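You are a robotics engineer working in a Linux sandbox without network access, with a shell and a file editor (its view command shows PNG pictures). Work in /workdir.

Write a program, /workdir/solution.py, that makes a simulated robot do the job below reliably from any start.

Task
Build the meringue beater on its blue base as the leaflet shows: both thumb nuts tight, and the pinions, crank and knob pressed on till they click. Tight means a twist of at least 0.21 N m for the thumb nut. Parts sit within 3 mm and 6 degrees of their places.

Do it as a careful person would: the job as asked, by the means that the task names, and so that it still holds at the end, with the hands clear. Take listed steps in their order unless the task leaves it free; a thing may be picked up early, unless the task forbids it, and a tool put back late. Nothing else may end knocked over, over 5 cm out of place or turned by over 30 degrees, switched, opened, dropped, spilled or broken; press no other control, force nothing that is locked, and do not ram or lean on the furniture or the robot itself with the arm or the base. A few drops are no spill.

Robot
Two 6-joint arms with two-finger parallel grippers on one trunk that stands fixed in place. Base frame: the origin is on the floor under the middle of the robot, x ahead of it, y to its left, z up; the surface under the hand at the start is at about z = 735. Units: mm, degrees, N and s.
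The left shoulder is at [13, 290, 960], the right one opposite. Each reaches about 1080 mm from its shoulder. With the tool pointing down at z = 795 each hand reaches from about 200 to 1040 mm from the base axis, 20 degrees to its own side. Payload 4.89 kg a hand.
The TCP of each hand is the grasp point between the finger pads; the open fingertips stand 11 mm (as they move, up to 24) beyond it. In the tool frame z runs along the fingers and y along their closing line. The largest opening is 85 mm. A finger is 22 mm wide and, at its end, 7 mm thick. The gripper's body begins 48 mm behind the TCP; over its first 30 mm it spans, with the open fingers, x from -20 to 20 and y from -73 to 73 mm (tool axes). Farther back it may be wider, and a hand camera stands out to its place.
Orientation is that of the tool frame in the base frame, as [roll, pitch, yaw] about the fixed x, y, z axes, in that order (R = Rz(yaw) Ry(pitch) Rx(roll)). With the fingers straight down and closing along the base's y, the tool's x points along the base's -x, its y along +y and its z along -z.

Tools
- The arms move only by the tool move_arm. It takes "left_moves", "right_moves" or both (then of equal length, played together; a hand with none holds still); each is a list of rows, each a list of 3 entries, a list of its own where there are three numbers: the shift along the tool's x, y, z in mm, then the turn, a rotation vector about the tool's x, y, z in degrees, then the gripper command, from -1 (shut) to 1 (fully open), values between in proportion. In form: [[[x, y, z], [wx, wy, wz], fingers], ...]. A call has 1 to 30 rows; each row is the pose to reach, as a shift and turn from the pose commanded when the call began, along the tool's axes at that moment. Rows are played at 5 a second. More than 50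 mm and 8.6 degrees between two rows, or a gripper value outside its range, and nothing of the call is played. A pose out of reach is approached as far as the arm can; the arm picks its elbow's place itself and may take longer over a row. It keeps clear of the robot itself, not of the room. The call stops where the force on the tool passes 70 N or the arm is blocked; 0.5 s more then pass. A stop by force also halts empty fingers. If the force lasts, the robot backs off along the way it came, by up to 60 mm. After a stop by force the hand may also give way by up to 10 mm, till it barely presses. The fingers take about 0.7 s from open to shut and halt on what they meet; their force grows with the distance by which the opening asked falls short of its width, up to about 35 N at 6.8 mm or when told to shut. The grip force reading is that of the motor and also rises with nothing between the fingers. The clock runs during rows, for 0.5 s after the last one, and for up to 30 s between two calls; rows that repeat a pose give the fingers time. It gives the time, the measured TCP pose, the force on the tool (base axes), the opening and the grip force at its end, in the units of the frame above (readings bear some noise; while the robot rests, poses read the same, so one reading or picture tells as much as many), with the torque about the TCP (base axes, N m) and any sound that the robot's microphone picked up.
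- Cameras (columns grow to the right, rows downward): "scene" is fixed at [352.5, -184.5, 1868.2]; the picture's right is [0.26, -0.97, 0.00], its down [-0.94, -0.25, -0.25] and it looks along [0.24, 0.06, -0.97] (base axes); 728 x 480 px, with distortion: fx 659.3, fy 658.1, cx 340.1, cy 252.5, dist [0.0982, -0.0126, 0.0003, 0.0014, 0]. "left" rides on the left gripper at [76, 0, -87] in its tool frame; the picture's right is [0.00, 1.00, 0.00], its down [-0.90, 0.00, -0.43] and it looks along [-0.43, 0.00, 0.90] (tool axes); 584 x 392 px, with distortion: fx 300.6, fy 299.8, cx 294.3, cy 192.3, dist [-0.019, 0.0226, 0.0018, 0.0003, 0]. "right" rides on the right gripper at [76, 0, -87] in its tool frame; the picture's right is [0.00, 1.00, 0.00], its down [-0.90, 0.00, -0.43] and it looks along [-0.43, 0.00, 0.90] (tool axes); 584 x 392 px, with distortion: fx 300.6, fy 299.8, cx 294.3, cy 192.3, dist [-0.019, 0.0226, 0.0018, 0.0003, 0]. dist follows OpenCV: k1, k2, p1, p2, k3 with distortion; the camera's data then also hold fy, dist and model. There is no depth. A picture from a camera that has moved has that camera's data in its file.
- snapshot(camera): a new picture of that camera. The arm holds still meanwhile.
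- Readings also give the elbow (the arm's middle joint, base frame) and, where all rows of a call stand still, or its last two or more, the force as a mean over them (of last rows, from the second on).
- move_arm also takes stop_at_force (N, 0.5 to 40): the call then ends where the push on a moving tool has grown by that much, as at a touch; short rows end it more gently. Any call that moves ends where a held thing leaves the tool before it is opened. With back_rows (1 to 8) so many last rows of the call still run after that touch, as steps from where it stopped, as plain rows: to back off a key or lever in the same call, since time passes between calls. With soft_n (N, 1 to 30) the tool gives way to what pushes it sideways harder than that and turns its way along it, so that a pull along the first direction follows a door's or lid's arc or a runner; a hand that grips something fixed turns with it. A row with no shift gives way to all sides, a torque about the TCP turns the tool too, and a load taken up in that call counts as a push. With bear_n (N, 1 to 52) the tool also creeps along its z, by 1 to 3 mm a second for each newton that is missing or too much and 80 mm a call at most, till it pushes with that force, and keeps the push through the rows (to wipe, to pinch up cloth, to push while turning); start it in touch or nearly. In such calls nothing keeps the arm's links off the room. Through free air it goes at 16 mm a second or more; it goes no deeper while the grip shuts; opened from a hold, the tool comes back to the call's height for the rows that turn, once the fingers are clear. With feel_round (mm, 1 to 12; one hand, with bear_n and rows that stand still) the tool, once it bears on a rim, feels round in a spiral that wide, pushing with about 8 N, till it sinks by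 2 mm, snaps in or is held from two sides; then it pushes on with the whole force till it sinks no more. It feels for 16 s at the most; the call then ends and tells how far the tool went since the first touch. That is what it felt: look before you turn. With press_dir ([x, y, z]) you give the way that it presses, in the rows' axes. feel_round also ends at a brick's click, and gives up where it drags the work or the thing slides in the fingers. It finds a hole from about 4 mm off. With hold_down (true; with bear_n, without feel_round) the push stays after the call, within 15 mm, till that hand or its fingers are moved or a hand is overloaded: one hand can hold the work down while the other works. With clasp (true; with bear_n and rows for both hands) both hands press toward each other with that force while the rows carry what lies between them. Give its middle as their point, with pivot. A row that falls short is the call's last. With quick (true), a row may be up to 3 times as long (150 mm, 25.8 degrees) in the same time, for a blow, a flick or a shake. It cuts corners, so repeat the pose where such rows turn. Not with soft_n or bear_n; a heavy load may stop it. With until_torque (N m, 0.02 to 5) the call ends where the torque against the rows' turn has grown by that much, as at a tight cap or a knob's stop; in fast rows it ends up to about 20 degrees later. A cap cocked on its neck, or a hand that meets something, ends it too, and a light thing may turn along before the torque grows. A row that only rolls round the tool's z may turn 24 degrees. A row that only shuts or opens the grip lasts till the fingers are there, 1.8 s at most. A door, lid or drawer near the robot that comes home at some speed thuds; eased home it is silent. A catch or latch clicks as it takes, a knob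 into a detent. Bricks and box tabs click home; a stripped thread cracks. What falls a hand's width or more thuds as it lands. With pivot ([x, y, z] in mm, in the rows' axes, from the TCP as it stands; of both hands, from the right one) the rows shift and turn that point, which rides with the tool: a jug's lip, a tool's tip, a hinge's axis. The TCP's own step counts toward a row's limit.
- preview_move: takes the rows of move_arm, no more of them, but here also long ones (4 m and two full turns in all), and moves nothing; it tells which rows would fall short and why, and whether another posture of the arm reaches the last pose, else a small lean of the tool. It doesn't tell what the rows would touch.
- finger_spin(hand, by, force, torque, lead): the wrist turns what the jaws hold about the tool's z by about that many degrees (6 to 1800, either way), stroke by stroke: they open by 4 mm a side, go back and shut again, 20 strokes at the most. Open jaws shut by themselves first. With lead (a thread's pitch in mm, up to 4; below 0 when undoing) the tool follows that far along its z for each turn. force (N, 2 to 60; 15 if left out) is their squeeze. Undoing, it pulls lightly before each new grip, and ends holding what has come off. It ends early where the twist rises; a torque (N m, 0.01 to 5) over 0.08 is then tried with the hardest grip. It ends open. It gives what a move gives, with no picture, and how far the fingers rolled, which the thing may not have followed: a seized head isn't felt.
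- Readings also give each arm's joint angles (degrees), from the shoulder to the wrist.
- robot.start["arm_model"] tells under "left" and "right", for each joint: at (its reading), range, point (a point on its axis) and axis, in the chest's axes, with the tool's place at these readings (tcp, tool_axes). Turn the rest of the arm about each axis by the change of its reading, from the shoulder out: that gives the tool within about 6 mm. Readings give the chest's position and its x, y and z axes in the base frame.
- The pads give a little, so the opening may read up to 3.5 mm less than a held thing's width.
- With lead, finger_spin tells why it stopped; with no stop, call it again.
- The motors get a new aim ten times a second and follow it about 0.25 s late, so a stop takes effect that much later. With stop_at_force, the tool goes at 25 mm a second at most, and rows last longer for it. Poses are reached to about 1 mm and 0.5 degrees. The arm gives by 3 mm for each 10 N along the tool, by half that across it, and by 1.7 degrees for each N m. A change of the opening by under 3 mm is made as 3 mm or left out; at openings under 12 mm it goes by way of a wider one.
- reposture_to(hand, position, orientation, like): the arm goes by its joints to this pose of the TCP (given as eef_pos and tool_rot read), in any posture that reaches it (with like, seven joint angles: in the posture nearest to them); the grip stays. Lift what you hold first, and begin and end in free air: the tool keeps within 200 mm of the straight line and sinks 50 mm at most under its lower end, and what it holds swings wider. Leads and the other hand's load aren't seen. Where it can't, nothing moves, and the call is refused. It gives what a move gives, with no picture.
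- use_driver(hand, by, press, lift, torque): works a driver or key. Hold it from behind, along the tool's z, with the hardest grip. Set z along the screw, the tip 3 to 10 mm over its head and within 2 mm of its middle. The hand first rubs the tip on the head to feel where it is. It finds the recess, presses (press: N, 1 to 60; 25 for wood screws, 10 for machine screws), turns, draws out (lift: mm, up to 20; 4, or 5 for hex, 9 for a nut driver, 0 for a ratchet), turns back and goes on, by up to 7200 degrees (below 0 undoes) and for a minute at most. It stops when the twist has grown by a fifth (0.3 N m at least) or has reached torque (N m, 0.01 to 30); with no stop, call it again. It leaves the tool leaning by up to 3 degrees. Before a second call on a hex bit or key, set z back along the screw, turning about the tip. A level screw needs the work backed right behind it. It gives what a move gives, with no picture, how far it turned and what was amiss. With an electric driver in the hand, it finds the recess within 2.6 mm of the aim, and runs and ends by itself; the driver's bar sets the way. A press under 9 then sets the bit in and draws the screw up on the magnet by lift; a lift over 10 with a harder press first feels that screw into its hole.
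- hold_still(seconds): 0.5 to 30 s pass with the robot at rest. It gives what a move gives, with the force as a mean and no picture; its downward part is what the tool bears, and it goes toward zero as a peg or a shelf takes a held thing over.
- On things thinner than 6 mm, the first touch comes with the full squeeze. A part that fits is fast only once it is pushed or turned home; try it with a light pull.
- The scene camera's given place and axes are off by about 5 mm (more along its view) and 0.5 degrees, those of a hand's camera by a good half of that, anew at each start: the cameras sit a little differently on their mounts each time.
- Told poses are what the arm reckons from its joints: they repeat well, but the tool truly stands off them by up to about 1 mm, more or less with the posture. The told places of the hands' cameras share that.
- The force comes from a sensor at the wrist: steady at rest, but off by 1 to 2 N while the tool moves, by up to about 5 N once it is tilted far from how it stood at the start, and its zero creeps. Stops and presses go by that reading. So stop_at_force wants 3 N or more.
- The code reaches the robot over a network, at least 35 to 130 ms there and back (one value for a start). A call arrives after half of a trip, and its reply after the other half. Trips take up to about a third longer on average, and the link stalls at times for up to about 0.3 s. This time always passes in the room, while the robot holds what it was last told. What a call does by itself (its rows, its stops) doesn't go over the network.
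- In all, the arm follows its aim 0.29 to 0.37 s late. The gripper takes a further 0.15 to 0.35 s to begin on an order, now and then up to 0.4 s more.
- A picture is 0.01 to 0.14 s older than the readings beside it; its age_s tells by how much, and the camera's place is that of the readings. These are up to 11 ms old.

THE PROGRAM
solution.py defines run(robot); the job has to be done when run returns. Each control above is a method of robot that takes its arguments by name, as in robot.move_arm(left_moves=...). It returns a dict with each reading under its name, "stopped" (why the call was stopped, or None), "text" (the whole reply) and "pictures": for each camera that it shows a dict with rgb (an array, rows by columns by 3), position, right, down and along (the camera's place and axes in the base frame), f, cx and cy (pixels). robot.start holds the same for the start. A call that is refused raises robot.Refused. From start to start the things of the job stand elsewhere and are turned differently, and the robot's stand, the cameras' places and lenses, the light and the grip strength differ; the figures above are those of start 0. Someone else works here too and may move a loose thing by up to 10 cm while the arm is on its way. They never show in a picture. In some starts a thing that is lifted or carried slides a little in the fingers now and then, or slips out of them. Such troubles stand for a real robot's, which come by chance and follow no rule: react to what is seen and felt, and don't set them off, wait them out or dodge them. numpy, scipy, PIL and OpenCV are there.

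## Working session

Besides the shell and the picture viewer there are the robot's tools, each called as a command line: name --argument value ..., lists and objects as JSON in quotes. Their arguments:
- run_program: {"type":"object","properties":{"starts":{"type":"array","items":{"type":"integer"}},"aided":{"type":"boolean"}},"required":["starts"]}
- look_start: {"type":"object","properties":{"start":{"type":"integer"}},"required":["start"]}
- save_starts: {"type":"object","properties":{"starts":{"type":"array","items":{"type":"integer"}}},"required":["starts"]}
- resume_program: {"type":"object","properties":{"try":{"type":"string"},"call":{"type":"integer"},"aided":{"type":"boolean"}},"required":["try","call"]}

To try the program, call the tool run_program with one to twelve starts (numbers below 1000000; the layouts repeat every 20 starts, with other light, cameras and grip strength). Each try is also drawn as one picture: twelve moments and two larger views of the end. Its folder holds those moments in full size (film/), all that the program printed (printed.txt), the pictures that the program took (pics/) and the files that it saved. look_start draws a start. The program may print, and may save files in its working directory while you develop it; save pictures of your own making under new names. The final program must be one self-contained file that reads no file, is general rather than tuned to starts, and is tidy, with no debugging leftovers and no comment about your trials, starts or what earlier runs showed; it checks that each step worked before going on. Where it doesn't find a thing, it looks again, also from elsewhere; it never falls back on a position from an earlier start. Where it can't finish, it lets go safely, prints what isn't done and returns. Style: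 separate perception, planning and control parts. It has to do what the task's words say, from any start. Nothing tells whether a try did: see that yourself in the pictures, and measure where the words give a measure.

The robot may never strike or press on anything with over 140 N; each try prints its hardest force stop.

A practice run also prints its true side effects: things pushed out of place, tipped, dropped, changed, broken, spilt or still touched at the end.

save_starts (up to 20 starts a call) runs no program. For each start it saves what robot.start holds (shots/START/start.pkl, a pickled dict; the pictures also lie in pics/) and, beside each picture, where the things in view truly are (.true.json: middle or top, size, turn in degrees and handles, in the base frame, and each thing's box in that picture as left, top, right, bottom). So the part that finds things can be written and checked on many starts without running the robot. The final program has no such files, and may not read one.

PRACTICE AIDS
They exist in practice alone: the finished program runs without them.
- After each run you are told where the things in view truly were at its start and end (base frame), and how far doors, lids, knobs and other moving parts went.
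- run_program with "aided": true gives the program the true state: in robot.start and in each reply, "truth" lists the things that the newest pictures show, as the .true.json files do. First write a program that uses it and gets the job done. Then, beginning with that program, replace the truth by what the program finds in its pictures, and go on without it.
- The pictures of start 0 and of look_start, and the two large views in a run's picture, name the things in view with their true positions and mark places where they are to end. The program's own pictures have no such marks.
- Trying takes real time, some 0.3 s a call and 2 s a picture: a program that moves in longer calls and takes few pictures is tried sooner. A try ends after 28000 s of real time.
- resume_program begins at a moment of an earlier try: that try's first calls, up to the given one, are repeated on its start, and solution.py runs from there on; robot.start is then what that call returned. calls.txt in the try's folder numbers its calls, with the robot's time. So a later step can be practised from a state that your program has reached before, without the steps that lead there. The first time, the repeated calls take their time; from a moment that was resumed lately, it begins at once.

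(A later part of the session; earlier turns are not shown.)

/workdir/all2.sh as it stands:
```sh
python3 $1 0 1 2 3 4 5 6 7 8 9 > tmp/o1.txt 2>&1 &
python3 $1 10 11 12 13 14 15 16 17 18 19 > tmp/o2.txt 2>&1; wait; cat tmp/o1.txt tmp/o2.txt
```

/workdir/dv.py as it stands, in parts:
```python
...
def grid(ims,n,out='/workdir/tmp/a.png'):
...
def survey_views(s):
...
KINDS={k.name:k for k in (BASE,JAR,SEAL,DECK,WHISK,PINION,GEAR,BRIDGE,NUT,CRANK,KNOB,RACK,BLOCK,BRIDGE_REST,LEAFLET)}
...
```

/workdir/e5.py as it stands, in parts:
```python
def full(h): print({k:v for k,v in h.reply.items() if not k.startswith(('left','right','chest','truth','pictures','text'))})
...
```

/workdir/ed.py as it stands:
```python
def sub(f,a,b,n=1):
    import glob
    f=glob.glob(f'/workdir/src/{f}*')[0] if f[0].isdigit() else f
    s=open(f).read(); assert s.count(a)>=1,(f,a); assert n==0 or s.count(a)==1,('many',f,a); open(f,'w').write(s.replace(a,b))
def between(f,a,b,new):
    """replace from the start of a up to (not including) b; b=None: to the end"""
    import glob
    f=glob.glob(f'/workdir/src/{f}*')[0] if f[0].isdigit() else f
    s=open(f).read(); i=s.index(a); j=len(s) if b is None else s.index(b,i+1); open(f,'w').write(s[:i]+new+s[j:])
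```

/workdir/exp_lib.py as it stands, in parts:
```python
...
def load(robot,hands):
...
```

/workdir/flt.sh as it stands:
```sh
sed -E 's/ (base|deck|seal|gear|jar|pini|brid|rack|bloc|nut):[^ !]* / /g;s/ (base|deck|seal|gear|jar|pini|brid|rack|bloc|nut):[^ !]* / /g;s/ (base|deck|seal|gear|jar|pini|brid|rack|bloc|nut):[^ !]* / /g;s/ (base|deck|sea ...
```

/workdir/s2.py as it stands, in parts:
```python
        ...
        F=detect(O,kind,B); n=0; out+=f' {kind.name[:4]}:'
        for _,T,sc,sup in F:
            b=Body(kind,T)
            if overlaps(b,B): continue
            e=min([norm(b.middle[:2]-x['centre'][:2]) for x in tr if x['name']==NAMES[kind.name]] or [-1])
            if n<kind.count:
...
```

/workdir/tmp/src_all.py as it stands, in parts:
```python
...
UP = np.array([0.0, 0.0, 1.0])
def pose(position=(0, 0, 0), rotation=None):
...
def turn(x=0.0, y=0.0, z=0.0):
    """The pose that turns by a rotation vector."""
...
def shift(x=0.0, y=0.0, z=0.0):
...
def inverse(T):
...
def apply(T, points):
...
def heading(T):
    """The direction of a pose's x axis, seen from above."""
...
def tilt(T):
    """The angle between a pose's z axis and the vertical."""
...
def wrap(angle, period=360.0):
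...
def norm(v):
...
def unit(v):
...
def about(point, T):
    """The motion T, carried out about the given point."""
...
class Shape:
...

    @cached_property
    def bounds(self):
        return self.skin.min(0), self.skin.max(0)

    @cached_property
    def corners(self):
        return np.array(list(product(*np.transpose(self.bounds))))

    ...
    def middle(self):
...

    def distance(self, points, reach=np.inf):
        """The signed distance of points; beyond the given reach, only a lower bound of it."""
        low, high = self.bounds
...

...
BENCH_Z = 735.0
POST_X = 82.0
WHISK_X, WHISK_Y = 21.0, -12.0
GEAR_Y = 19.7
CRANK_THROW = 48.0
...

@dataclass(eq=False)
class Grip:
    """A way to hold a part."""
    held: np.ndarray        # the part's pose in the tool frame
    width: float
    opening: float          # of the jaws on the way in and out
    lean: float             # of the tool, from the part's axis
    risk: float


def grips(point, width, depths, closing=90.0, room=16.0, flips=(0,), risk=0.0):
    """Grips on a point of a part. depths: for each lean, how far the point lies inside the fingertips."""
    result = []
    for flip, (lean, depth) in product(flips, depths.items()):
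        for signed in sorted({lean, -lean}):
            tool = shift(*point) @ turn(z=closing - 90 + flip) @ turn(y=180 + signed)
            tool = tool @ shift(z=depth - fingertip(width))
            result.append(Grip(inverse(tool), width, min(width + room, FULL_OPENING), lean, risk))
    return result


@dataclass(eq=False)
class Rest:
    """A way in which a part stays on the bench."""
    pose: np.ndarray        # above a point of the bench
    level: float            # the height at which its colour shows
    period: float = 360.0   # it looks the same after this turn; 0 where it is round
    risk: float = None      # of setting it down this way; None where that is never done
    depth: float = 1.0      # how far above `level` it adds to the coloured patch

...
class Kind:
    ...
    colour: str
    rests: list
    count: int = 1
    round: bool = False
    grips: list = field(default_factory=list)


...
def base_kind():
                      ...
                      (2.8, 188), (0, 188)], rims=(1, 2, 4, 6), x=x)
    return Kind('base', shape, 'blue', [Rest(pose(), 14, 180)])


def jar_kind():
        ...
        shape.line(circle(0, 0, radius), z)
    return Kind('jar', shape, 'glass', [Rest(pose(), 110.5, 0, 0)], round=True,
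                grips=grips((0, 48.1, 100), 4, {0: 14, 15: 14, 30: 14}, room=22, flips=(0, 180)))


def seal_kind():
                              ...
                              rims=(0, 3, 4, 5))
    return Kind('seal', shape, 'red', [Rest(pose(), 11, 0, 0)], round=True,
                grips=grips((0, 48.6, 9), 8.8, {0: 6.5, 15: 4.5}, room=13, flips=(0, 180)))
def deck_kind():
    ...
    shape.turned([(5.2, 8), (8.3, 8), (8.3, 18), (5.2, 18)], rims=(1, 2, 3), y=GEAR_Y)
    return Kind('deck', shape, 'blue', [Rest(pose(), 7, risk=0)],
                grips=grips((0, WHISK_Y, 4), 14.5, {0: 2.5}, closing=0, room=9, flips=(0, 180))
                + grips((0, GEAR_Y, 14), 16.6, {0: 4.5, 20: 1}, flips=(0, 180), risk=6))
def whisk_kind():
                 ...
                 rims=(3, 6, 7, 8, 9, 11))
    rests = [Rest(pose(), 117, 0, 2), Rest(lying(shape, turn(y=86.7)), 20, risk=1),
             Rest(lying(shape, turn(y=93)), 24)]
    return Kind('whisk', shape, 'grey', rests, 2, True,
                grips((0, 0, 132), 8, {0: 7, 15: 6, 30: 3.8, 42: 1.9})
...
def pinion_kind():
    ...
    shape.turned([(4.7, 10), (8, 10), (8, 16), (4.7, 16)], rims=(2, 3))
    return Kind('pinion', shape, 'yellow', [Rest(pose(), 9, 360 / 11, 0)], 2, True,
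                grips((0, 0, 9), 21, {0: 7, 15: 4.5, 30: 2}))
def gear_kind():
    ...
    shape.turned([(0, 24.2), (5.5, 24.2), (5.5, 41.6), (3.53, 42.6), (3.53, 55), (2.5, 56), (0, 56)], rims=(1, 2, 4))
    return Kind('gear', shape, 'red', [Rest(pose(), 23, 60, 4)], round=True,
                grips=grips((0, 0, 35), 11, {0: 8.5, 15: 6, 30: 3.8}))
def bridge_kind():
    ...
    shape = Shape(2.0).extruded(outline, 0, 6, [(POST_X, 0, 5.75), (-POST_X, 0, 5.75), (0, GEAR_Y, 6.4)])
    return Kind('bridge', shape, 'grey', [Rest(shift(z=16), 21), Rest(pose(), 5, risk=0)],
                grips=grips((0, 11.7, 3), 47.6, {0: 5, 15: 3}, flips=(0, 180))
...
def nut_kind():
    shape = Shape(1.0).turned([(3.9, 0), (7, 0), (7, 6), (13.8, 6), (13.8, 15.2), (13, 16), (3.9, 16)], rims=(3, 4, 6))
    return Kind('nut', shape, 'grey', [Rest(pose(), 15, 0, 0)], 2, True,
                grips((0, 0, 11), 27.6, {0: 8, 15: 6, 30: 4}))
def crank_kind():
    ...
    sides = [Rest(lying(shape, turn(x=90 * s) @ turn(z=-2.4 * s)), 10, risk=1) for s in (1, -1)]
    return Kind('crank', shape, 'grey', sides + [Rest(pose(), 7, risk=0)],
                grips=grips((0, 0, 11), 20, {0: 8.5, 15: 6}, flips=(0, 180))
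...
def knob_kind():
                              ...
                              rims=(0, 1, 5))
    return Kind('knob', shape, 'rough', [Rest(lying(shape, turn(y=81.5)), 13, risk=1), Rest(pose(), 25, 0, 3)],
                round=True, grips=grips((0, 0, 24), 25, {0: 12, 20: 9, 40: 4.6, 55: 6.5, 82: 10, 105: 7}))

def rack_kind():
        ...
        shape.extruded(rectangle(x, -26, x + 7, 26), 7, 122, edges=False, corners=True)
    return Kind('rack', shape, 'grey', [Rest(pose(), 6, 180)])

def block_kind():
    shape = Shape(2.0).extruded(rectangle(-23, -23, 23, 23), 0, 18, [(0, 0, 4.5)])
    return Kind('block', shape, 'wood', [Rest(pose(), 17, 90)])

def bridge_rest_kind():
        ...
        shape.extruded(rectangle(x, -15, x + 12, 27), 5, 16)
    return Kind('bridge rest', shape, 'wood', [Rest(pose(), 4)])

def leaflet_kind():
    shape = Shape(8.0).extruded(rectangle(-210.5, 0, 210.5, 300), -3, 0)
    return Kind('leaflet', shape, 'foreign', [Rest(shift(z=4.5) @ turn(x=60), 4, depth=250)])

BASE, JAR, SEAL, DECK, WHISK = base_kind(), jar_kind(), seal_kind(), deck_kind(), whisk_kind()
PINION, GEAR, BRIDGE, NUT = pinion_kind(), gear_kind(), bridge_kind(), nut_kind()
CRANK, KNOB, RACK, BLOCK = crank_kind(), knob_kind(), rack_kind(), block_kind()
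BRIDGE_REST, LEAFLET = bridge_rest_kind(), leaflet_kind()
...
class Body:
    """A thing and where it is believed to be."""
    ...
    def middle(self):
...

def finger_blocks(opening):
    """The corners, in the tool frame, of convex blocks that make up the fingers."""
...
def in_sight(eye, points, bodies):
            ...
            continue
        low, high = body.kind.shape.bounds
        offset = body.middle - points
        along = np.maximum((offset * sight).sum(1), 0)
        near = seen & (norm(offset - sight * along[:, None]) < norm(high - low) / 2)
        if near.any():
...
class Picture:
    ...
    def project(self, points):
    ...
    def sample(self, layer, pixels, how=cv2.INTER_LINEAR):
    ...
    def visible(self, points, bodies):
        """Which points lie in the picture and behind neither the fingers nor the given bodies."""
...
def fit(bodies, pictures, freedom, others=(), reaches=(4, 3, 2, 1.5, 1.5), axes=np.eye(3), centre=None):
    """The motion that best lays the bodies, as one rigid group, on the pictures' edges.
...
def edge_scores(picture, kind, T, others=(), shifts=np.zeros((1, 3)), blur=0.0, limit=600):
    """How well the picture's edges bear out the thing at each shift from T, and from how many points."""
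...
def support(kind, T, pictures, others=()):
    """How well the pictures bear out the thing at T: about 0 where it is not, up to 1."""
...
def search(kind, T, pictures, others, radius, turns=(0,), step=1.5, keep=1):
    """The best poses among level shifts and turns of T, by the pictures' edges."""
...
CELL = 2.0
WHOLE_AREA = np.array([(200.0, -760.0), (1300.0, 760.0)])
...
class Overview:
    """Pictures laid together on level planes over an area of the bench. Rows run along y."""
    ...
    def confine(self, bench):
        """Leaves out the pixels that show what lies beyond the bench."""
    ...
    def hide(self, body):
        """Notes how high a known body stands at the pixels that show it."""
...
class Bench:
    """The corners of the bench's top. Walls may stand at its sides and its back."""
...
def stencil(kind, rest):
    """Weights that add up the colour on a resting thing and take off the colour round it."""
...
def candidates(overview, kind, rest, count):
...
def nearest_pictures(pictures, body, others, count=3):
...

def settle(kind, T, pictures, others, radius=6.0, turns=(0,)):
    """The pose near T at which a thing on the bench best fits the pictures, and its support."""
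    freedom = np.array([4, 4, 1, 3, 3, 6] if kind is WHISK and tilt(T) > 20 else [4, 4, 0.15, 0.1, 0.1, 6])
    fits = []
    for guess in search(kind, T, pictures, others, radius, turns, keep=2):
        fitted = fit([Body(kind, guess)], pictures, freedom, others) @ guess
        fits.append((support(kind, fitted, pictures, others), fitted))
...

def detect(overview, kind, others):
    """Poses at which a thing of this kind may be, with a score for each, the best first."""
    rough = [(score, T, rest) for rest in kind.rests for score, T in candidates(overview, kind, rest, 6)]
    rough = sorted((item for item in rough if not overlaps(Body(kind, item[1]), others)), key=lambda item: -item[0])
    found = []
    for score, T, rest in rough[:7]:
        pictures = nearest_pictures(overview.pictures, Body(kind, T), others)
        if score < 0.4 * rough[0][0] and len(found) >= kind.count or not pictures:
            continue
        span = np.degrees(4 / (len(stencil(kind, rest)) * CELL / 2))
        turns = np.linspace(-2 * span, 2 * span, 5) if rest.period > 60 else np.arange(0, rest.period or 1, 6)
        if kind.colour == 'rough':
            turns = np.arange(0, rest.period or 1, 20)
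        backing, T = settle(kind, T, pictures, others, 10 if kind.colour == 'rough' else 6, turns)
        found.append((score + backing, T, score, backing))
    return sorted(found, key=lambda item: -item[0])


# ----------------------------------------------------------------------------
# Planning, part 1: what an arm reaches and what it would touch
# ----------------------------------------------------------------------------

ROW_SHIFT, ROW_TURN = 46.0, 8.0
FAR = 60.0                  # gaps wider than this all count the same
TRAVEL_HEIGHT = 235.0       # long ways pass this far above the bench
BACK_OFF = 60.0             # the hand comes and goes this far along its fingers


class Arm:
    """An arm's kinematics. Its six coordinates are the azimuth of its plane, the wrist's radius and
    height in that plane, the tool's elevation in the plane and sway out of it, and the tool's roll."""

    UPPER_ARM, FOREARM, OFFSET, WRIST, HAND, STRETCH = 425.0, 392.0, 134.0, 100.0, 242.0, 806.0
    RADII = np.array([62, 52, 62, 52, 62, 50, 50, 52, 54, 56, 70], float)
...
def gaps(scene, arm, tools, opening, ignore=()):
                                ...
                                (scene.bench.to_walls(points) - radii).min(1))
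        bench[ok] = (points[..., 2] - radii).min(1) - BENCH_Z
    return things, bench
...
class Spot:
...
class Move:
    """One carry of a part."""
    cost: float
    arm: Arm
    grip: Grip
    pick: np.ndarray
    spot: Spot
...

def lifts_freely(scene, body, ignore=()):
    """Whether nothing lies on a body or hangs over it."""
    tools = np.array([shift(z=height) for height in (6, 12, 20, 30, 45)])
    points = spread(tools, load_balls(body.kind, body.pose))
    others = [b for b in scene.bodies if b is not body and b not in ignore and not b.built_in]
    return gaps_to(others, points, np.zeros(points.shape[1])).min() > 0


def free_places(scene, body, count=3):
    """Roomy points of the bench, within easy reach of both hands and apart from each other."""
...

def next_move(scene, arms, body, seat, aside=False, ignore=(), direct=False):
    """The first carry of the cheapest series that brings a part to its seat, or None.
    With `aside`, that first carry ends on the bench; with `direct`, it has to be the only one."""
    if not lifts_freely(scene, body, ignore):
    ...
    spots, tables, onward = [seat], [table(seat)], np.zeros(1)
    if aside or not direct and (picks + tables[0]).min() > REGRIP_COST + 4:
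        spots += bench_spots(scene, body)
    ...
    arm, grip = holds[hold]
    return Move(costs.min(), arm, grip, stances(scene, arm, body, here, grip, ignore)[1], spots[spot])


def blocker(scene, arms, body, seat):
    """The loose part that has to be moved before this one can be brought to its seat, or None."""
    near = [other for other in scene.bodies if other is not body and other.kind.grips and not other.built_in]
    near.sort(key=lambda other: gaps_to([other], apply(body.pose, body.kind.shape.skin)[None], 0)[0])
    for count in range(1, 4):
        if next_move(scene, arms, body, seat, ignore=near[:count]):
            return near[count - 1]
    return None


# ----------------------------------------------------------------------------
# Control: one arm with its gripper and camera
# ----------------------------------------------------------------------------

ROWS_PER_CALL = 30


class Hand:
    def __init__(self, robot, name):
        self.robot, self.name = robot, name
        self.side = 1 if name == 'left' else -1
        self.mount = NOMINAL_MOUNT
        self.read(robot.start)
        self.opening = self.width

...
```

```bash
cd /workdir
python3 - <<'EOF'
from ed import *
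sub('20',"""    rests: list
    count: int = 1
""","""    rests: list
    sure: float             # the score from which a sighting of it is believed
    count: int = 1
""")
for a,b in [("[Rest(pose(), 14, 180)])","[Rest(pose(), 14, 180)], 1.15)"),
 ("[Rest(pose(), 110.5, 0, 0)], round","[Rest(pose(), 110.5, 0, 0)], 0.52, round"),
 ("[Rest(pose(), 11, 0, 0)], round","[Rest(pose(), 11, 0, 0)], 1.05, round"),
 ("[Rest(pose(), 7, risk=0)],\n                grips=grips((0, WHISK_Y","[Rest(pose(), 7, risk=0)], 1.15,\n                grips=grips((0, WHISK_Y"),
 ("rests, 2, True,","rests, 0.95, 2, True,"),
 ("360 / 11, 0)], 2, True","360 / 11, 0)], 0.6, 2, True"),
 ("[Rest(pose(), 23, 60, 4)], round","[Rest(pose(), 23, 60, 4)], 0.6, round"),
 ("Rest(pose(), 5, risk=0)],","Rest(pose(), 5, risk=0)], 1.25,"),
 ("[Rest(pose(), 15, 0, 0)], 2, True","[Rest(pose(), 15, 0, 0)], 1.15, 2, True"),
 ("sides + [Rest(pose(), 7, risk=0)],","sides + [Rest(pose(), 7, risk=0)], 1.2,"),
 ("Rest(pose(), 25, 0, 3)],\n                round","Rest(pose(), 25, 0, 3)],\n                0.9, round"),
 ("[Rest(pose(), 6, 180)])","[Rest(pose(), 6, 180)], 0.95)"),
 ("[Rest(pose(), 17, 90)])","[Rest(pose(), 17, 90)], 1.15)"),
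 ("[Rest(pose(), 4)])","[], np.inf)"),
 ("depth=250)])","depth=250)], 1.2)"),
 ("Rest(pose(), 117, 0, 2)","Rest(pose(), 117, 0, 6)"),
 ]: sub('20',a,b)
sub('20','''def finger_blocks(''','''@dataclass(eq=False)
class Step:
    """One part of the leaflet."""
    name: str
    kind: Kind
    seat: tuple             # of the part's origin, in the frame of the base
    rise: float             # this far above its seat it is still free of the beater
    host: str = None        # the earlier part that it is centred on, where not the base
    finish: str = None      # 'press' or 'screw'


STEPS = [
    Step('jar', JAR, (0, 0, 15), 12),
    Step('seal', SEAL, (0, 0, 120), 14, 'jar'),
    Step('deck', DECK, (0, 0, 132), 63),
    Step('left whisk', WHISK, (-WHISK_X, WHISK_Y, 24.5), 123, 'deck'),
    Step('right whisk', WHISK, (WHISK_X, WHISK_Y, 24.5), 123, 'deck'),
    Step('left pinion', PINION, (-WHISK_X, WHISK_Y, 148), 23, 'left whisk', 'press'),
    Step('right pinion', PINION, (WHISK_X, WHISK_Y, 148), 23, 'right whisk', 'press'),
    Step('drive gear', GEAR, (0, GEAR_Y, 134), 23, 'deck'),
    Step('bridge', BRIDGE, (0, 0, 166), 31),
    Step('left thumb nut', NUT, (-POST_X, 0, 172), 23, finish='screw'),
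    Step('right thumb nut', NUT, (POST_X, 0, 172), 23, finish='screw'),
    Step('crank', CRANK, (0, GEAR_Y, 176), 21, 'drive gear', 'press'),
    Step('knob', KNOB, (CRANK_THROW, GEAR_Y, 185), 24, 'crank', 'press'),
]


def finger_blocks(''')
between('35','def detect(',None,'''def detect(overview, kind, others):
    """Scores and poses of things of this kind that the pictures may show, the best first."""
    rough = [(score, T, rest) for rest in kind.rests for score, T in candidates(overview, kind, rest, 6)]
    rough = sorted((item for item in rough if not overlaps(Body(kind, item[1]), others)), key=lambda item: -item[0])
    found = []
    for score, T, rest in rough[:8]:
        pictures = nearest_pictures(overview.pictures, Body(kind, T), others)
        if not pictures or score < 0.5 * rough[0][0] and sum(total > kind.sure for total, _ in found) >= kind.count:
            continue
        span = np.degrees(4 / (len(stencil(kind, rest)) * CELL / 2))
        turns = np.linspace(-2 * span, 2 * span, 5) if rest.period > 60 else np.arange(0, rest.period or 1, 6)
        if kind.colour == 'rough':
            turns = np.arange(0, rest.period or 1, 20)
        backing, T = settle(kind, T, pictures, others, 10 if kind.colour == 'rough' else 6, turns)
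        found.append((score + backing, T))
    return sorted(found, key=lambda item: -item[0])


def front_evidence(base, pictures, others):
    """Above zero where the white FRONT label shows on the base's -y side, below zero on the other."""
    x, y = (grid.ravel() for grid in np.meshgrid(np.arange(-36, 36.1, 1.5), np.arange(58, 62.6, 1.5)))
    evidence = 0.0
    for side in (-1, 1):
        points, contrasts = apply(base.pose, np.c_[x, side * y, np.full(len(x), 15.0)]), []
        for picture in pictures:
            seen = picture.visible(points, [base] + others)
            red = np.log(picture.sample(picture.image, picture.project(points)[None])[0, :, 0] + 6)
            text, plain = red[seen & (np.abs(x) < 14)], red[seen & (np.abs(x) > 21)]
            if min(len(text), len(plain)) > 30:
                contrasts.append(text.mean() - np.median(plain))
        evidence -= side * (np.median(contrasts) - 0.12 if contrasts else 0)
    return evidence
''')
EOF
cat > src/37_scene.py <<'EOF'
# ----------------------------------------------------------------------------
# Perception, part 3: keeping track of where everything is
# ----------------------------------------------------------------------------

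SEARCH_ORDER = (LEAFLET, BASE, DECK, RACK, SEAL, GEAR, BRIDGE, JAR, NUT, PINION, WHISK, CRANK, BLOCK, KNOB)
MOVED_BY = 110.0            # someone may move a thing this far


class Scene:
    """What is believed about the bench and the things on it."""

    def __init__(self):
        self.bench = Bench(*WHOLE_AREA)
        self.bodies = []
        self.built = {}     # the body that fills each step so far

    def all(self, kind):
        return [body for body in self.bodies if body.kind is kind]

    def lacks(self, kind):
        return len(self.all(kind)) < kind.count

    def others(self, body):
        carrier = BRIDGE_REST if body.kind is BRIDGE else None
        return [other for other in self.bodies if other is not body and other.kind is not carrier]

    @property
    def base(self):
        return self.all(BASE)[0]

    @property
    def beater(self):
        return [self.base, *self.built.values()]

    @property
    def floor(self):
        """The height to stay above while a tall thing has not been found."""
        return BENCH_Z + max([kind.shape.bounds[1][2] for kind in (BASE, JAR, WHISK, RACK) if self.lacks(kind)] + [0])

    def put(self, body, T):
        """Notes that a loose body has been seen at T."""
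        body.pose = T
        if body not in self.bodies:
            self.bodies.append(body)
        if body.kind is BRIDGE and T[2, 3] > BENCH_Z + 10:
            self.bodies = [other for other in self.bodies if other.kind is not BRIDGE_REST]
            self.bodies.append(Body(BRIDGE_REST, T @ shift(z=-16)))

    def move_beater(self, motion):
        for body in self.beater:
            body.pose = motion @ body.pose

    def seat(self, step):
        """The pose that a step's part has in the beater as it stands."""
        T = self.base.pose @ shift(*step.seat)
        if step.host:
            host_seat = next(other.seat for other in STEPS if other.name == step.host)
            T[:2, 3] = apply(self.built[step.host].pose, np.subtract(step.seat, host_seat))[:2]
        return T

    def overview(self, pictures, low, high, known):
        """The pictures laid over an area, with the known bodies left out."""
        overview = Overview(pictures, np.maximum(low, self.bench.low), np.minimum(high, self.bench.high))
        if not self.lacks(LEAFLET):
            overview.confine(self.bench)
        for body in known:
            overview.hide(body)
        return overview


def find_near(scene, body, pictures, others):
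    """The pose at which the pictures show a body on the bench near its last place, or None."""
    reach = MOVED_BY + body.kind.shape.size / 2
    overview = scene.overview(pictures, body.middle[:2] - reach, body.middle[:2] + reach, others)
    found = [T for score, T in detect(overview, body.kind, others)
             if score >= body.kind.sure and not overlaps(Body(body.kind, T), others)]
    return found[0] if found else None


def refit_loose(scene, body, picture, earlier):
    """The small motion that brings a loose body onto a new picture, or None if it is not there."""
    others = scene.others(body)
    backing, T = settle(body.kind, body.pose, [picture], others, radius=4.5)
    if backing < 0.25 or norm(Body(body.kind, T).middle - body.middle) > 4:
        return None
    return fit([Body(body.kind, T)], [picture] + earlier, resting_freedom(body.kind, T), others) @ T @ inverse(body.pose)


def track_beater(scene, pictures, host=None):
    """Fits the beater, and then one of its parts, to the pictures. Returns whether it is there."""
    base = scene.base
    scene.move_beater(shift(*base.pose[:2, 3], BENCH_Z) @ turn(z=heading(base.pose)) @ inverse(base.pose))
    loose = [body for body in scene.bodies if body not in scene.beater]
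    firm = [body for body in scene.beater if body.kind in (BASE, DECK, BRIDGE)]
    rest = [body for body in scene.bodies if body not in firm]
    motion = fit(firm, pictures, np.array([2, 2, 0.6, 0.05, 0.05, 1.5]), rest, reaches=(6, 4, 3, 2, 1.5, 1.5))
    moved = [Body(body.kind, motion @ body.pose) for body in scene.beater]
    backing = max(support(body.kind, body.pose, pictures, [b for b in moved if b is not body] + loose)
                  for body in moved if body.kind in (BASE, DECK))
    if backing < 0.4:
        return False
    scene.move_beater(motion)
    if host:
        host.pose = refit_built(scene, host, pictures, np.array([1, 1, 0.3, 0.3, 0.3, 6 if host.kind is CRANK else 0.5]))
    return True


def find_beater(scene, pictures):
    """Finds the beater anew after it has been moved. Returns whether that worked."""
    base = scene.base
    loose = [body for body in scene.bodies if body not in scene.beater]
    reach = MOVED_BY + base.kind.shape.size / 2
    overview = scene.overview(pictures, base.middle[:2] - reach, base.middle[:2] + reach, loose)
    for _, T in detect(overview, BASE, loose)[:3]:
        turned = heading(T) - heading(base.pose)
        motion = T @ turn(z=wrap(turned, 180) - turned) @ inverse(base.pose)
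        scene.move_beater(motion)
        if track_beater(scene, pictures):
            return True
        scene.move_beater(inverse(motion))
    return False


def refit_built(scene, body, pictures, freedom):
    """The pose that the pictures give for a part in the beater."""
    others, T = scene.others(body), body.pose
    centre = apply(T, (0, 0, 118 if body.kind is WHISK else body.kind.shape.middle[2]))
    if body.kind.round and body.kind.rests[0].period:
        T = search(body.kind, T, pictures, others, 1.5, np.arange(0, body.kind.rests[0].period, 3))[0]
    return fit([Body(body.kind, T)], pictures, freedom, others, centre=centre) @ T


def seen_in_hand(picture, kind, held, grip_point):
    """The pose in the tool frame at which a picture shows a held part, which may have slid or swung."""
    T, across = picture.tool @ held, picture.tool[:3, 1]
    centre = apply(T, grip_point)
    slides = np.outer(np.arange(0, 10.1, 0.5), -unit(UP - across * across[2]))
    best = (-np.inf, T)
    for swing in (0, -3, 3, -6, 6, -10, 10, -15, 15, -20, 20):
        swung = about(centre, turn(*(swing * across))) @ T
        scores = edge_scores(picture, kind, swung, (), slides, 0.8, 300)[0] - 0.01 * norm(slides) - 0.004 * abs(swing)
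        best = max(best, (scores.max(), shift(*slides[scores.argmax()]) @ swung), key=lambda option: option[0])
    motion = fit([Body(kind, best[1])], [picture], np.array([0.8, 0.2, 0.8, 0.2, 1.5, 0.3]),
                 reaches=(3, 2, 1.5, 1.5), axes=picture.tool[:3, :3], centre=centre)
    return inverse(picture.tool) @ motion @ best[1]
EOF
python3 - <<'EOF'
from ed import *
sub('10','''    def distance(self, points, reach=np.inf):
        """The signed distance of points''','''    @cached_property
    def size(self):
        return norm(self.bounds[1] - self.bounds[0])

    def distance(self, points, reach=np.inf):
        """The signed distance of points''')
sub('30','''        low, high = body.kind.shape.bounds
''','')
sub('30',"< norm(high - low) / 2)","< body.kind.shape.size / 2)")
sub('35','''    freedom = np.array([4, 4, 1, 3, 3, 6] if kind is WHISK and tilt(T) > 20 else [4, 4, 0.15, 0.1, 0.1, 6])
''','')
sub('35',"pictures, freedom, others) @ guess","pictures, resting_freedom(kind, T), others) @ guess")
sub('35','def settle(','''def resting_freedom(kind, T):
    """How far a thing that rests on the bench may be off a pose. A lying whisk may be propped up."""
    return np.array([4, 4, 1, 3, 3, 6] if kind is WHISK and tilt(T) > 20 else [4, 4, 0.15, 0.1, 0.1, 6])


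def settle(''')
sub('20','''    held: np.ndarray        # the part's pose in the tool frame
''','''    held: np.ndarray        # the part's pose in the tool frame
    point: tuple            # of the part, between the pads
''')
sub('20',"Grip(inverse(tool), width,","Grip(inverse(tool), point, width,")
sub('40',"bench[ok] = (points[..., 2] - radii).min(1) - BENCH_Z","bench[ok] = (points[..., 2] - radii).min(1) - scene.floor")
EOF
```

```text
(no output)
```

```bash
cd /workdir && python3 - <<'EOF'
from ed import *
sub('45','''    cost: float
    arm: Arm
''','''    cost: float
    body: Body
    arm: Arm
''')
sub('45',"return Move(costs.min(), arm,","return Move(costs.min(), body, arm,")
between('45','def lifts_freely','def free_places','''def lifts_freely(scene, body, ignore=()):
    """Whether no loose part lies on a body, or stands where it would be brushed on the way up."""
    heights = np.r_[6, 12, np.arange(20, 150, 8)]
    points = spread(np.array([shift(z=height) for height in heights]), load_balls(body.kind, body.pose))
    others = [b for b in scene.bodies if b is not body and b not in ignore and b.kind.grips and not b.built_in]
    return (gaps_to(others, points, np.zeros(points.shape[1])) > np.where(heights < 20, 0, 4)).all()


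''')
between('45','def blocker',None,'''def blocker(scene, arms, body, seat):
    """The loose part that has to be moved before this one can be brought to its seat, or None."""
    near = [other for other in scene.bodies if other is not body and other.kind.grips and not other.built_in]
    near.sort(key=lambda other: gaps_to([other], apply(body.pose, body.kind.shape.skin)[None], 0)[0])
    for count in range(1, 4):
        if next_move(scene, arms, body, seat, ignore=near[:count]):
            return near[count - 1]
    return None


def plan_step(scene, arms, step):
    """The next carry toward a step of the leaflet, or None."""
    seat = Spot(scene.seat(step), step.rise, seat=True)
    parts = [body for body in scene.all(step.kind) if not body.built_in]
    moves = [move for move in (next_move(scene, arms, body, seat) for body in parts) if move]
    if moves:
        return min(moves, key=lambda move: move.cost)
    for other in filter(None, (blocker(scene, arms, body, seat) for body in parts)):
        later = [s for s in STEPS if s.kind is other.kind][-1]
        move = next_move(scene, arms, other, Spot(scene.base.pose @ shift(*later.seat), later.rise, True), aside=True)
        if move:
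            return move
    return None
''')
sub('45','''def next_move(scene, arms, body, seat, aside=False, ignore=(), direct=False):
    """The first carry of the cheapest series that brings a part to its seat, or None.
    With `aside`, that first carry ends on the bench; with `direct`, it has to be the only one."""''','''def next_move(scene, arms, body, seat, aside=False, ignore=()):
    """The first carry of the cheapest series that brings a part to its seat, or None.
    With `aside`, that first carry ends on the bench."""''')
sub('45',"if aside or not direct and (picks","if aside or (picks")
sub('s2.py',"if overlaps(b,B): continue","if overlaps(b,B): continue\n            sc,sup=_,0")
sub('s2.py',"for _,T,sc,sup in F:","for _,T in F:")
EOF
cat > p0.py <<'EOF'
from dv import *
for k in KINDS.values():
    for i,g in enumerate(k.grips):
        T=inverse(g.held); out=[]
        for op in (g.opening,g.width+2):
            b=hand_balls(round(op)); d=k.shape.distance(apply(T,b[:,:3]))-b[:,3]; out.append(round(float(d.min()),1))
        b=hand_balls(round(g.width))
        lows=[round(float((apply(r.pose@T,b[:,:3])[:,2]-b[:,3]).min()),1) for r in k.rests]
        print(k.name,i,'lean',g.lean,'zdir',T[:3,2],'gap open/near',out,'bench',lows)
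EOF
python3 p0.py | awk '!/^(jar|seal|deck|bridge)/ || NR%2' 
```

```text
jar 0 lean 0 zdir [ 0.  0. -1.] gap open/near [10.1, 0.1] bench [86.0]
jar 2 lean 15 zdir [-0.26  0.   -0.97] gap open/near [9.6, 0.0] bench [83.6]
jar 4 lean 30 zdir [-0.5   0.   -0.87] gap open/near [7.0, -0.6] bench [82.4]
jar 6 lean 15 zdir [-0.26  0.   -0.97] gap open/near [9.6, 0.0] bench [83.6]
jar 8 lean 30 zdir [-0.5   0.   -0.87] gap open/near [7.0, -0.6] bench [82.4]
seal 0 lean 0 zdir [ 0.  0. -1.] gap open/near [6.3, 0.9] bench [2.5]
seal 2 lean 15 zdir [-0.26  0.   -0.97] gap open/near [5.8, 0.8] bench [1.8]
seal 4 lean 15 zdir [-0.26  0.   -0.97] gap open/near [5.8, 0.8] bench [1.8]
deck 0 lean 0 zdir [ 0. -0. -1.] gap open/near [3.5, 0.7] bench [1.5]
deck 2 lean 0 zdir [ 0.  0. -1.] gap open/near [2.5, 1.2] bench [9.5]
deck 4 lean 20 zdir [-0.34  0.   -0.94] gap open/near [2.2, 0.1] bench [9.3]
deck 6 lean 20 zdir [-0.34  0.   -0.94] gap open/near [2.2, 0.1] bench [9.3]
whisk 0 lean 0 zdir [ 0.  0. -1.] gap open/near [5.4, 0.1] bench [125.0, -45.0, -59.8]
whisk 1 lean 15 zdir [ 0.26  0.   -0.97] gap open/near [5.4, 0.1] bench [123.4, -12.1, -27.7]
whisk 2 lean 15 zdir [-0.26  0.   -0.97] gap open/near [5.4, 0.1] bench [123.4, -75.5, -96.6]
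whisk 3 lean 30 zdir [ 0.5   0.   -0.87] gap open/near [5.2, 1.2] bench [123.2, 9.7, 6.6]
whisk 4 lean 30 zdir [-0.5   0.   -0.87] gap open/near [5.2, 1.2] bench [123.2, -125.8, -148.0]
whisk 5 lean 42 zdir [ 0.67  0.   -0.74] gap open/near [5.0, 1.2] bench [123.2, 11.9, 9.6]
whisk 6 lean 42 zdir [-0.67  0.   -0.74] gap open/near [5.0, 1.2] bench [123.2, -164.9, -184.4]
whisk 7 lean 87 zdir [ 1.    0.   -0.05] gap open/near [6.9, -0.1] bench [-18.0, 6.4, 8.6]
whisk 8 lean 87 zdir [-1.    0.   -0.05] gap open/near [6.9, -0.1] bench [21.0, -237.5, -235.6]
whisk 9 lean 107 zdir [0.96 0.   0.29] gap open/near [5.8, 0.1] bench [-53.5, 4.4, 8.3]
whisk 10 lean 107 zdir [-0.96  0.    0.29] gap open/near [5.8, 0.1] bench [-22.9, -233.8, -224.0]
pinion 0 lean 0 zdir [ 0.  0. -1.] gap open/near [6.3, 0.2] bench [2.0]
pinion 1 lean 15 zdir [ 0.26  0.   -0.97] gap open/near [6.5, 0.6] bench [1.8]
pinion 2 lean 15 zdir [-0.26  0.   -0.97] gap open/near [6.2, -0.4] bench [1.8]
pinion 3 lean 30 zdir [ 0.5   0.   -0.87] gap open/near [6.4, 0.4] bench [1.8]
pinion 4 lean 30 zdir [-0.5   0.   -0.87] gap open/near [6.3, -0.2] bench [1.8]
gear 0 lean 0 zdir [ 0.  0. -1.] gap open/near [2.9, -0.1] bench [26.5]
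gear 1 lean 15 zdir [ 0.26  0.   -0.97] gap open/near [2.8, 0.1] bench [26.4]
gear 2 lean 15 zdir [-0.26  0.   -0.97] gap open/near [2.8, 0.1] bench [26.4]
gear 3 lean 30 zdir [ 0.5   0.   -0.87] gap open/near [2.5, 1.0] bench [26.2]
gear 4 lean 30 zdir [-0.5   0.   -0.87] gap open/near [2.5, 1.0] bench [26.2]
bridge 1 lean 15 zdir [ 0.26  0.   -0.97] gap open/near [8.2, 1.3] bench [13.3, -2.7]
bridge 3 lean 0 zdir [-0.  0. -1.] gap open/near [8.2, 1.3] bench [14.1, -1.9]
bridge 5 lean 15 zdir [ 0.26 -0.   -0.97] gap open/near [8.2, 1.3] bench [13.3, -2.7]
bridge 7 lean 0 zdir [-0.  0. -1.] gap open/near [8.2, 1.3] bench [17.3, 1.3]
nut 0 lean 0 zdir [ 0.  0. -1.] gap open/near [7.4, 0.3] bench [3.0]
nut 1 lean 15 zdir [ 0.26  0.   -0.97] gap open/near [7.7, 0.7] bench [2.4]
nut 2 lean 15 zdir [-0.26  0.   -0.97] gap open/near [7.7, 0.7] bench [2.4]
nut 3 lean 30 zdir [ 0.5   0.   -0.87] gap open/near [8.1, 1.2] bench [2.1]
nut 4 lean 30 zdir [-0.5   0.   -0.87] gap open/near [8.1, 1.2] bench [2.1]
crank 0 lean 0 zdir [ 0.  0. -1.] gap open/near [7.0, 0.0] bench [-66.0, -66.0, 2.5]
crank 1 lean 15 zdir [ 0.26  0.   -0.97] gap open/near [6.9, 0.1] bench [-64.8, -64.8, 2.4]
crank 2 lean 15 zdir [-0.26  0.   -0.97] gap open/near [6.9, 0.1] bench [-67.1, -67.1, 2.4]
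crank 3 lean 0 zdir [-0.  0. -1.] gap open/near [7.0, 0.0] bench [-66.0, -66.0, 2.5]
crank 4 lean 15 zdir [-0.26  0.   -0.97] gap open/near [6.9, 0.1] bench [-67.1, -67.1, 2.4]
crank 5 lean 15 zdir [ 0.26 -0.   -0.97] gap open/near [6.9, 0.1] bench [-64.8, -64.8, 2.4]
crank 6 lean 40 zdir [ 0.   -0.64 -0.77] gap open/near [2.9, 1.0] bench [0.9, -180.8, 6.5]
crank 7 lean 40 zdir [-0.    0.64 -0.77] gap open/near [2.9, 1.0] bench [-180.8, -3.0, 6.5]
crank 8 lean 40 zdir [ 0.    0.64 -0.77] gap open/near [2.9, 1.0] bench [-180.8, 0.9, 6.5]
crank 9 lean 40 zdir [-0.   -0.64 -0.77] gap open/near [2.9, 1.0] bench [-3.0, -180.8, 6.5]
crank 10 lean 90 zdir [ 0. -1.  0.] gap open/near [1.2, 1.0] bench [1.8, -251.5, -92.0]
crank 11 lean 90 zdir [-0.  1. -0.] gap open/near [1.2, 1.0] bench [-251.5, 1.8, -53.0]
crank 12 lean 90 zdir [0. 1. 0.] gap open/near [1.2, 1.0] bench [-251.5, 1.8, -92.0]
crank 13 lean 90 zdir [-0. -1. -0.] gap open/near [1.2, 1.0] bench [1.8, -251.5, -53.0]
knob 0 lean 0 zdir [ 0.  0. -1.] gap open/near [7.2, -0.1] bench [-43.3, 12.0]
knob 1 lean 20 zdir [ 0.34  0.   -0.94] gap open/near [7.9, 0.5] bench [-1.6, 11.8]
knob 2 lean 20 zdir [-0.34  0.   -0.94] gap open/near [7.9, 0.5] bench [-83.1, 11.8]
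knob 3 lean 40 zdir [ 0.64  0.   -0.77] gap open/near [8.2, 1.0] bench [1.7, 13.4]
knob 4 lean 40 zdir [-0.64  0.   -0.77] gap open/near [8.2, 1.0] bench [-149.6, 13.4]
knob 5 lean 55 zdir [ 0.82  0.   -0.57] gap open/near [7.9, 1.1] bench [1.7, -5.8]
knob 6 lean 55 zdir [-0.82  0.   -0.57] gap open/near [7.9, 1.1] bench [-191.7, 11.3]
knob 7 lean 82 zdir [ 0.99  0.   -0.14] gap open/near [7.3, 0.1] bench [2.3, -71.3]
knob 8 lean 82 zdir [-0.99  0.   -0.14] gap open/near [7.3, 0.1] bench [-237.9, -32.5]
knob 9 lean 105 zdir [0.97 0.   0.26] gap open/near [8.0, 1.0] bench [1.6, -115.5]
knob 10 lean 105 zdir [-0.97  0.    0.26] gap open/near [8.0, 1.0] bench [-248.1, -80.8]
```

```bash
cd /workdir && cat > p1.py <<'EOF'
from dv import *
import sys
from lay import things
NAMES={'base':'beater base','jar':'beater jar','seal':'jar seal','deck':'gear deck','whisk':'beater whisk','gear':'red drive gear','bridge':'gear bridge','pinion':'brass pinion','nut':'thumb nut','crank':'beater crank','knob':'wooden crank knob'}
def scene_of(s):
    lo,hi,B=pickle.load(open(f'tmp/scene{s}.pkl','rb')); sc=Scene(); sc.bench=Bench(lo,hi)
    V=survey_views(s); tr=[x for v in V for x in v.truth]
    for n,T in B:
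        b=Body(KINDS[n],T)
        if n in NAMES:
            t=min([x for x in tr if x['name']==NAMES[n]],key=lambda x:norm(b.middle[:2]-x['centre'][:2]))
            if norm(b.middle[:2]-t['centre'][:2])>30:
                if n=='whisk': b.pose=shift(878,35,739)@turn(z=-42)@WHISK.rests[2].pose
                else: b.pose=shift(*(t['centre'][:2]-b.middle[:2]))@b.pose
        sc.bodies.append(b)
    ev=front_evidence(sc.base,V,sc.others(sc.base))
    if ev<0: sc.base.pose=sc.base.pose@turn(z=180)
    t=[x for x in tr if x['name']=='beater base'][0]
    return sc,f"ev {abs(ev):.2f} yawerr {wrap(heading(sc.base.pose)-t['yaw']):.0f}"
if __name__=='__main__':
  arms=[Arm(1),Arm(-1)]
  for s in map(int,sys.argv[1:]):
    sc,out=scene_of(s); t0=time.time(); at={a:shift(300,450*a.side,1080)@turn(y=180) for a in arms}
    if 'tow_plan' in globals():
        d=tow_shift(sc,arms); out+=f' tow{d}'; sc.move_beater(shift(*d))
    for st in STEPS:
        for k in range(4):
            t=time.time(); m=plan_step(sc,arms,st); t=time.time()-t
            if m is None:
                out+=f' [{st.name}: NONE]'; b=[b for b in sc.all(st.kind) if not b.built_in][0]; b.pose=sc.seat(st); b.built_in=True; sc.built[st.name]=b; break
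            b=m.body; g=m.grip; c,place=stances(sc,m.arm,b,m.spot,g)
            vp=viewpoints(sc,m.arm,b.middle,130+.55*b.kind.shape.size,ignore=[b])
            r1=vp and route(sc,m.arm,at[m.arm],vp[0][1],85.2); r2=vp and route(sc,m.arm,vp[0][1],m.pick@shift(z=-60),g.opening)
            up=shift(z=20)@m.pick; hov=shift(z=m.spot.rise+35)@place; hov=m.arm.tools(m.arm.drawn_in(m.arm.coordinates(hov[None])))[0]
            r3=route(sc,m.arm,up,hov,g.width,b,g.held)
            at[m.arm]=place@shift(z=-60)
            flag=''.join(n for n,r in zip('abc',(r1,r2,r3)) if not r)
            if flag or g.lean or m.cost>8 or not m.spot.seat or t>3: out+=f" {b.kind.name}{'' if m.spot.seat else '>bench'}:{'LR'[m.arm.side<0]}{g.lean}c{m.cost:.0f}"+(f'({t:.0f}s)' if t>2.5 else '')+('!'+flag if flag else '')
            b.pose=place@g.held
            if m.spot.seat: b.built_in=True; sc.built[st.name]=b; break
    print(s,f'{time.time()-t0:.0f}s',out,flush=True)
EOF
timeout 550 sh all2.sh p1.py
```

```text
Traceback (most recent call last):
  File "/workdir/p1.py", line 28, in <module>
    t=time.time(); m=plan_step(sc,arms,st); t=time.time()-t
                     ~~~~~~~~~^^^^^^^^^^^^
  File "/workdir/tmp/src_all.py", line 1446, in plan_step
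    for other in filter(None, (blocker(scene, arms, body, seat) for body in parts)):
                 ~~~~~~^^^^^^^^^^^^^^^^^^^^^^^^^^^^^^^^^^^^^^^^^^^^^^^^^^^^^^^^^^^^
  File "/workdir/tmp/src_all.py", line 1446, in <genexpr>
    for other in filter(None, (blocker(scene, arms, body, seat) for body in parts)):
                               ~~~~~~~^^^^^^^^^^^^^^^^^^^^^^^^^
  File "/workdir/tmp/src_all.py", line 1432, in blocker
    near.sort(key=lambda other: gaps_to([other], apply(body.pose, body.kind.shape.skin)[None], 0)[0])
    ~~~~~~~~~^^^^^^^^^^^^^^^^^^^^^^^^^^^^^^^^^^^^^^^^^^^^^^^^^^^^^^^^^^^^^^^^^^^^^^^^^^^^^^^^^^^^^^^^
  File "/workdir/tmp/src_all.py", line 1432, in <lambda>
    near.sort(key=lambda other: gaps_to([other], apply(body.pose, body.kind.shape.skin)[None], 0)[0])
                                ~~~~~~~^^^^^^^^^^^^^^^^^^^^^^^^^^^^^^^^^^^^^^^^^^^^^^^^^^^^^^^^^^
  File "/workdir/tmp/src_all.py", line 1228, in gaps_to
    least[near] = np.minimum(least[near], body.distance(flat[near]) - sizes[near])
                                                                      ~~~~~^^^^^^
IndexError: index 1 is out of bounds for axis 0 with size 1
10 31s ev 0.50 yawerr 0 seal:L0c8 pinion:R15c8 bridge:R0c9 [crank: NONE] knob>bench:R82c20(6s) knob:L40c10
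11 28s ev 0.52 yawerr -1 seal:L15c12 whisk:L30c9(4s) whisk:R30c12(3s) [right pinion: NONE] gear:R15c5 bridge:R15c14 nut:L15c10 nut:R0c8 [crank: NONE] knob:L55c13(4s)
12 25s ev 0.57 yawerr -0 seal:L0c9 pinion:R15c11 bridge:R0c9 [crank: NONE]
Traceback (most recent call last):
  File "/workdir/p1.py", line 28, in <module>
    t=time.time(); m=plan_step(sc,arms,st); t=time.time()-t
                     ~~~~~~~~~^^^^^^^^^^^^
  File "/workdir/tmp/src_all.py", line 1446, in plan_step
    for other in filter(None, (blocker(scene, arms, body, seat) for body in parts)):
                 ~~~~~~^^^^^^^^^^^^^^^^^^^^^^^^^^^^^^^^^^^^^^^^^^^^^^^^^^^^^^^^^^^^
  File "/workdir/tmp/src_all.py", line 1446, in <genexpr>
    for other in filter(None, (blocker(scene, arms, body, seat) for body in parts)):
                               ~~~~~~~^^^^^^^^^^^^^^^^^^^^^^^^^
  File "/workdir/tmp/src_all.py", line 1432, in blocker
    near.sort(key=lambda other: gaps_to([other], apply(body.pose, body.kind.shape.skin)[None], 0)[0])
    ~~~~~~~~~^^^^^^^^^^^^^^^^^^^^^^^^^^^^^^^^^^^^^^^^^^^^^^^^^^^^^^^^^^^^^^^^^^^^^^^^^^^^^^^^^^^^^^^^
  File "/workdir/tmp/src_all.py", line 1432, in <lambda>
    near.sort(key=lambda other: gaps_to([other], apply(body.pose, body.kind.shape.skin)[None], 0)[0])
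                                ~~~~~~~^^^^^^^^^^^^^^^^^^^^^^^^^^^^^^^^^^^^^^^^^^^^^^^^^^^^^^^^^^
  File "/workdir/tmp/src_all.py", line 1228, in gaps_to
    least[near] = np.minimum(least[near], body.distance(flat[near]) - sizes[near])
                                                                      ~~~~~^^^^^^
IndexError: index 28 is out of bounds for axis 0 with size 1
```

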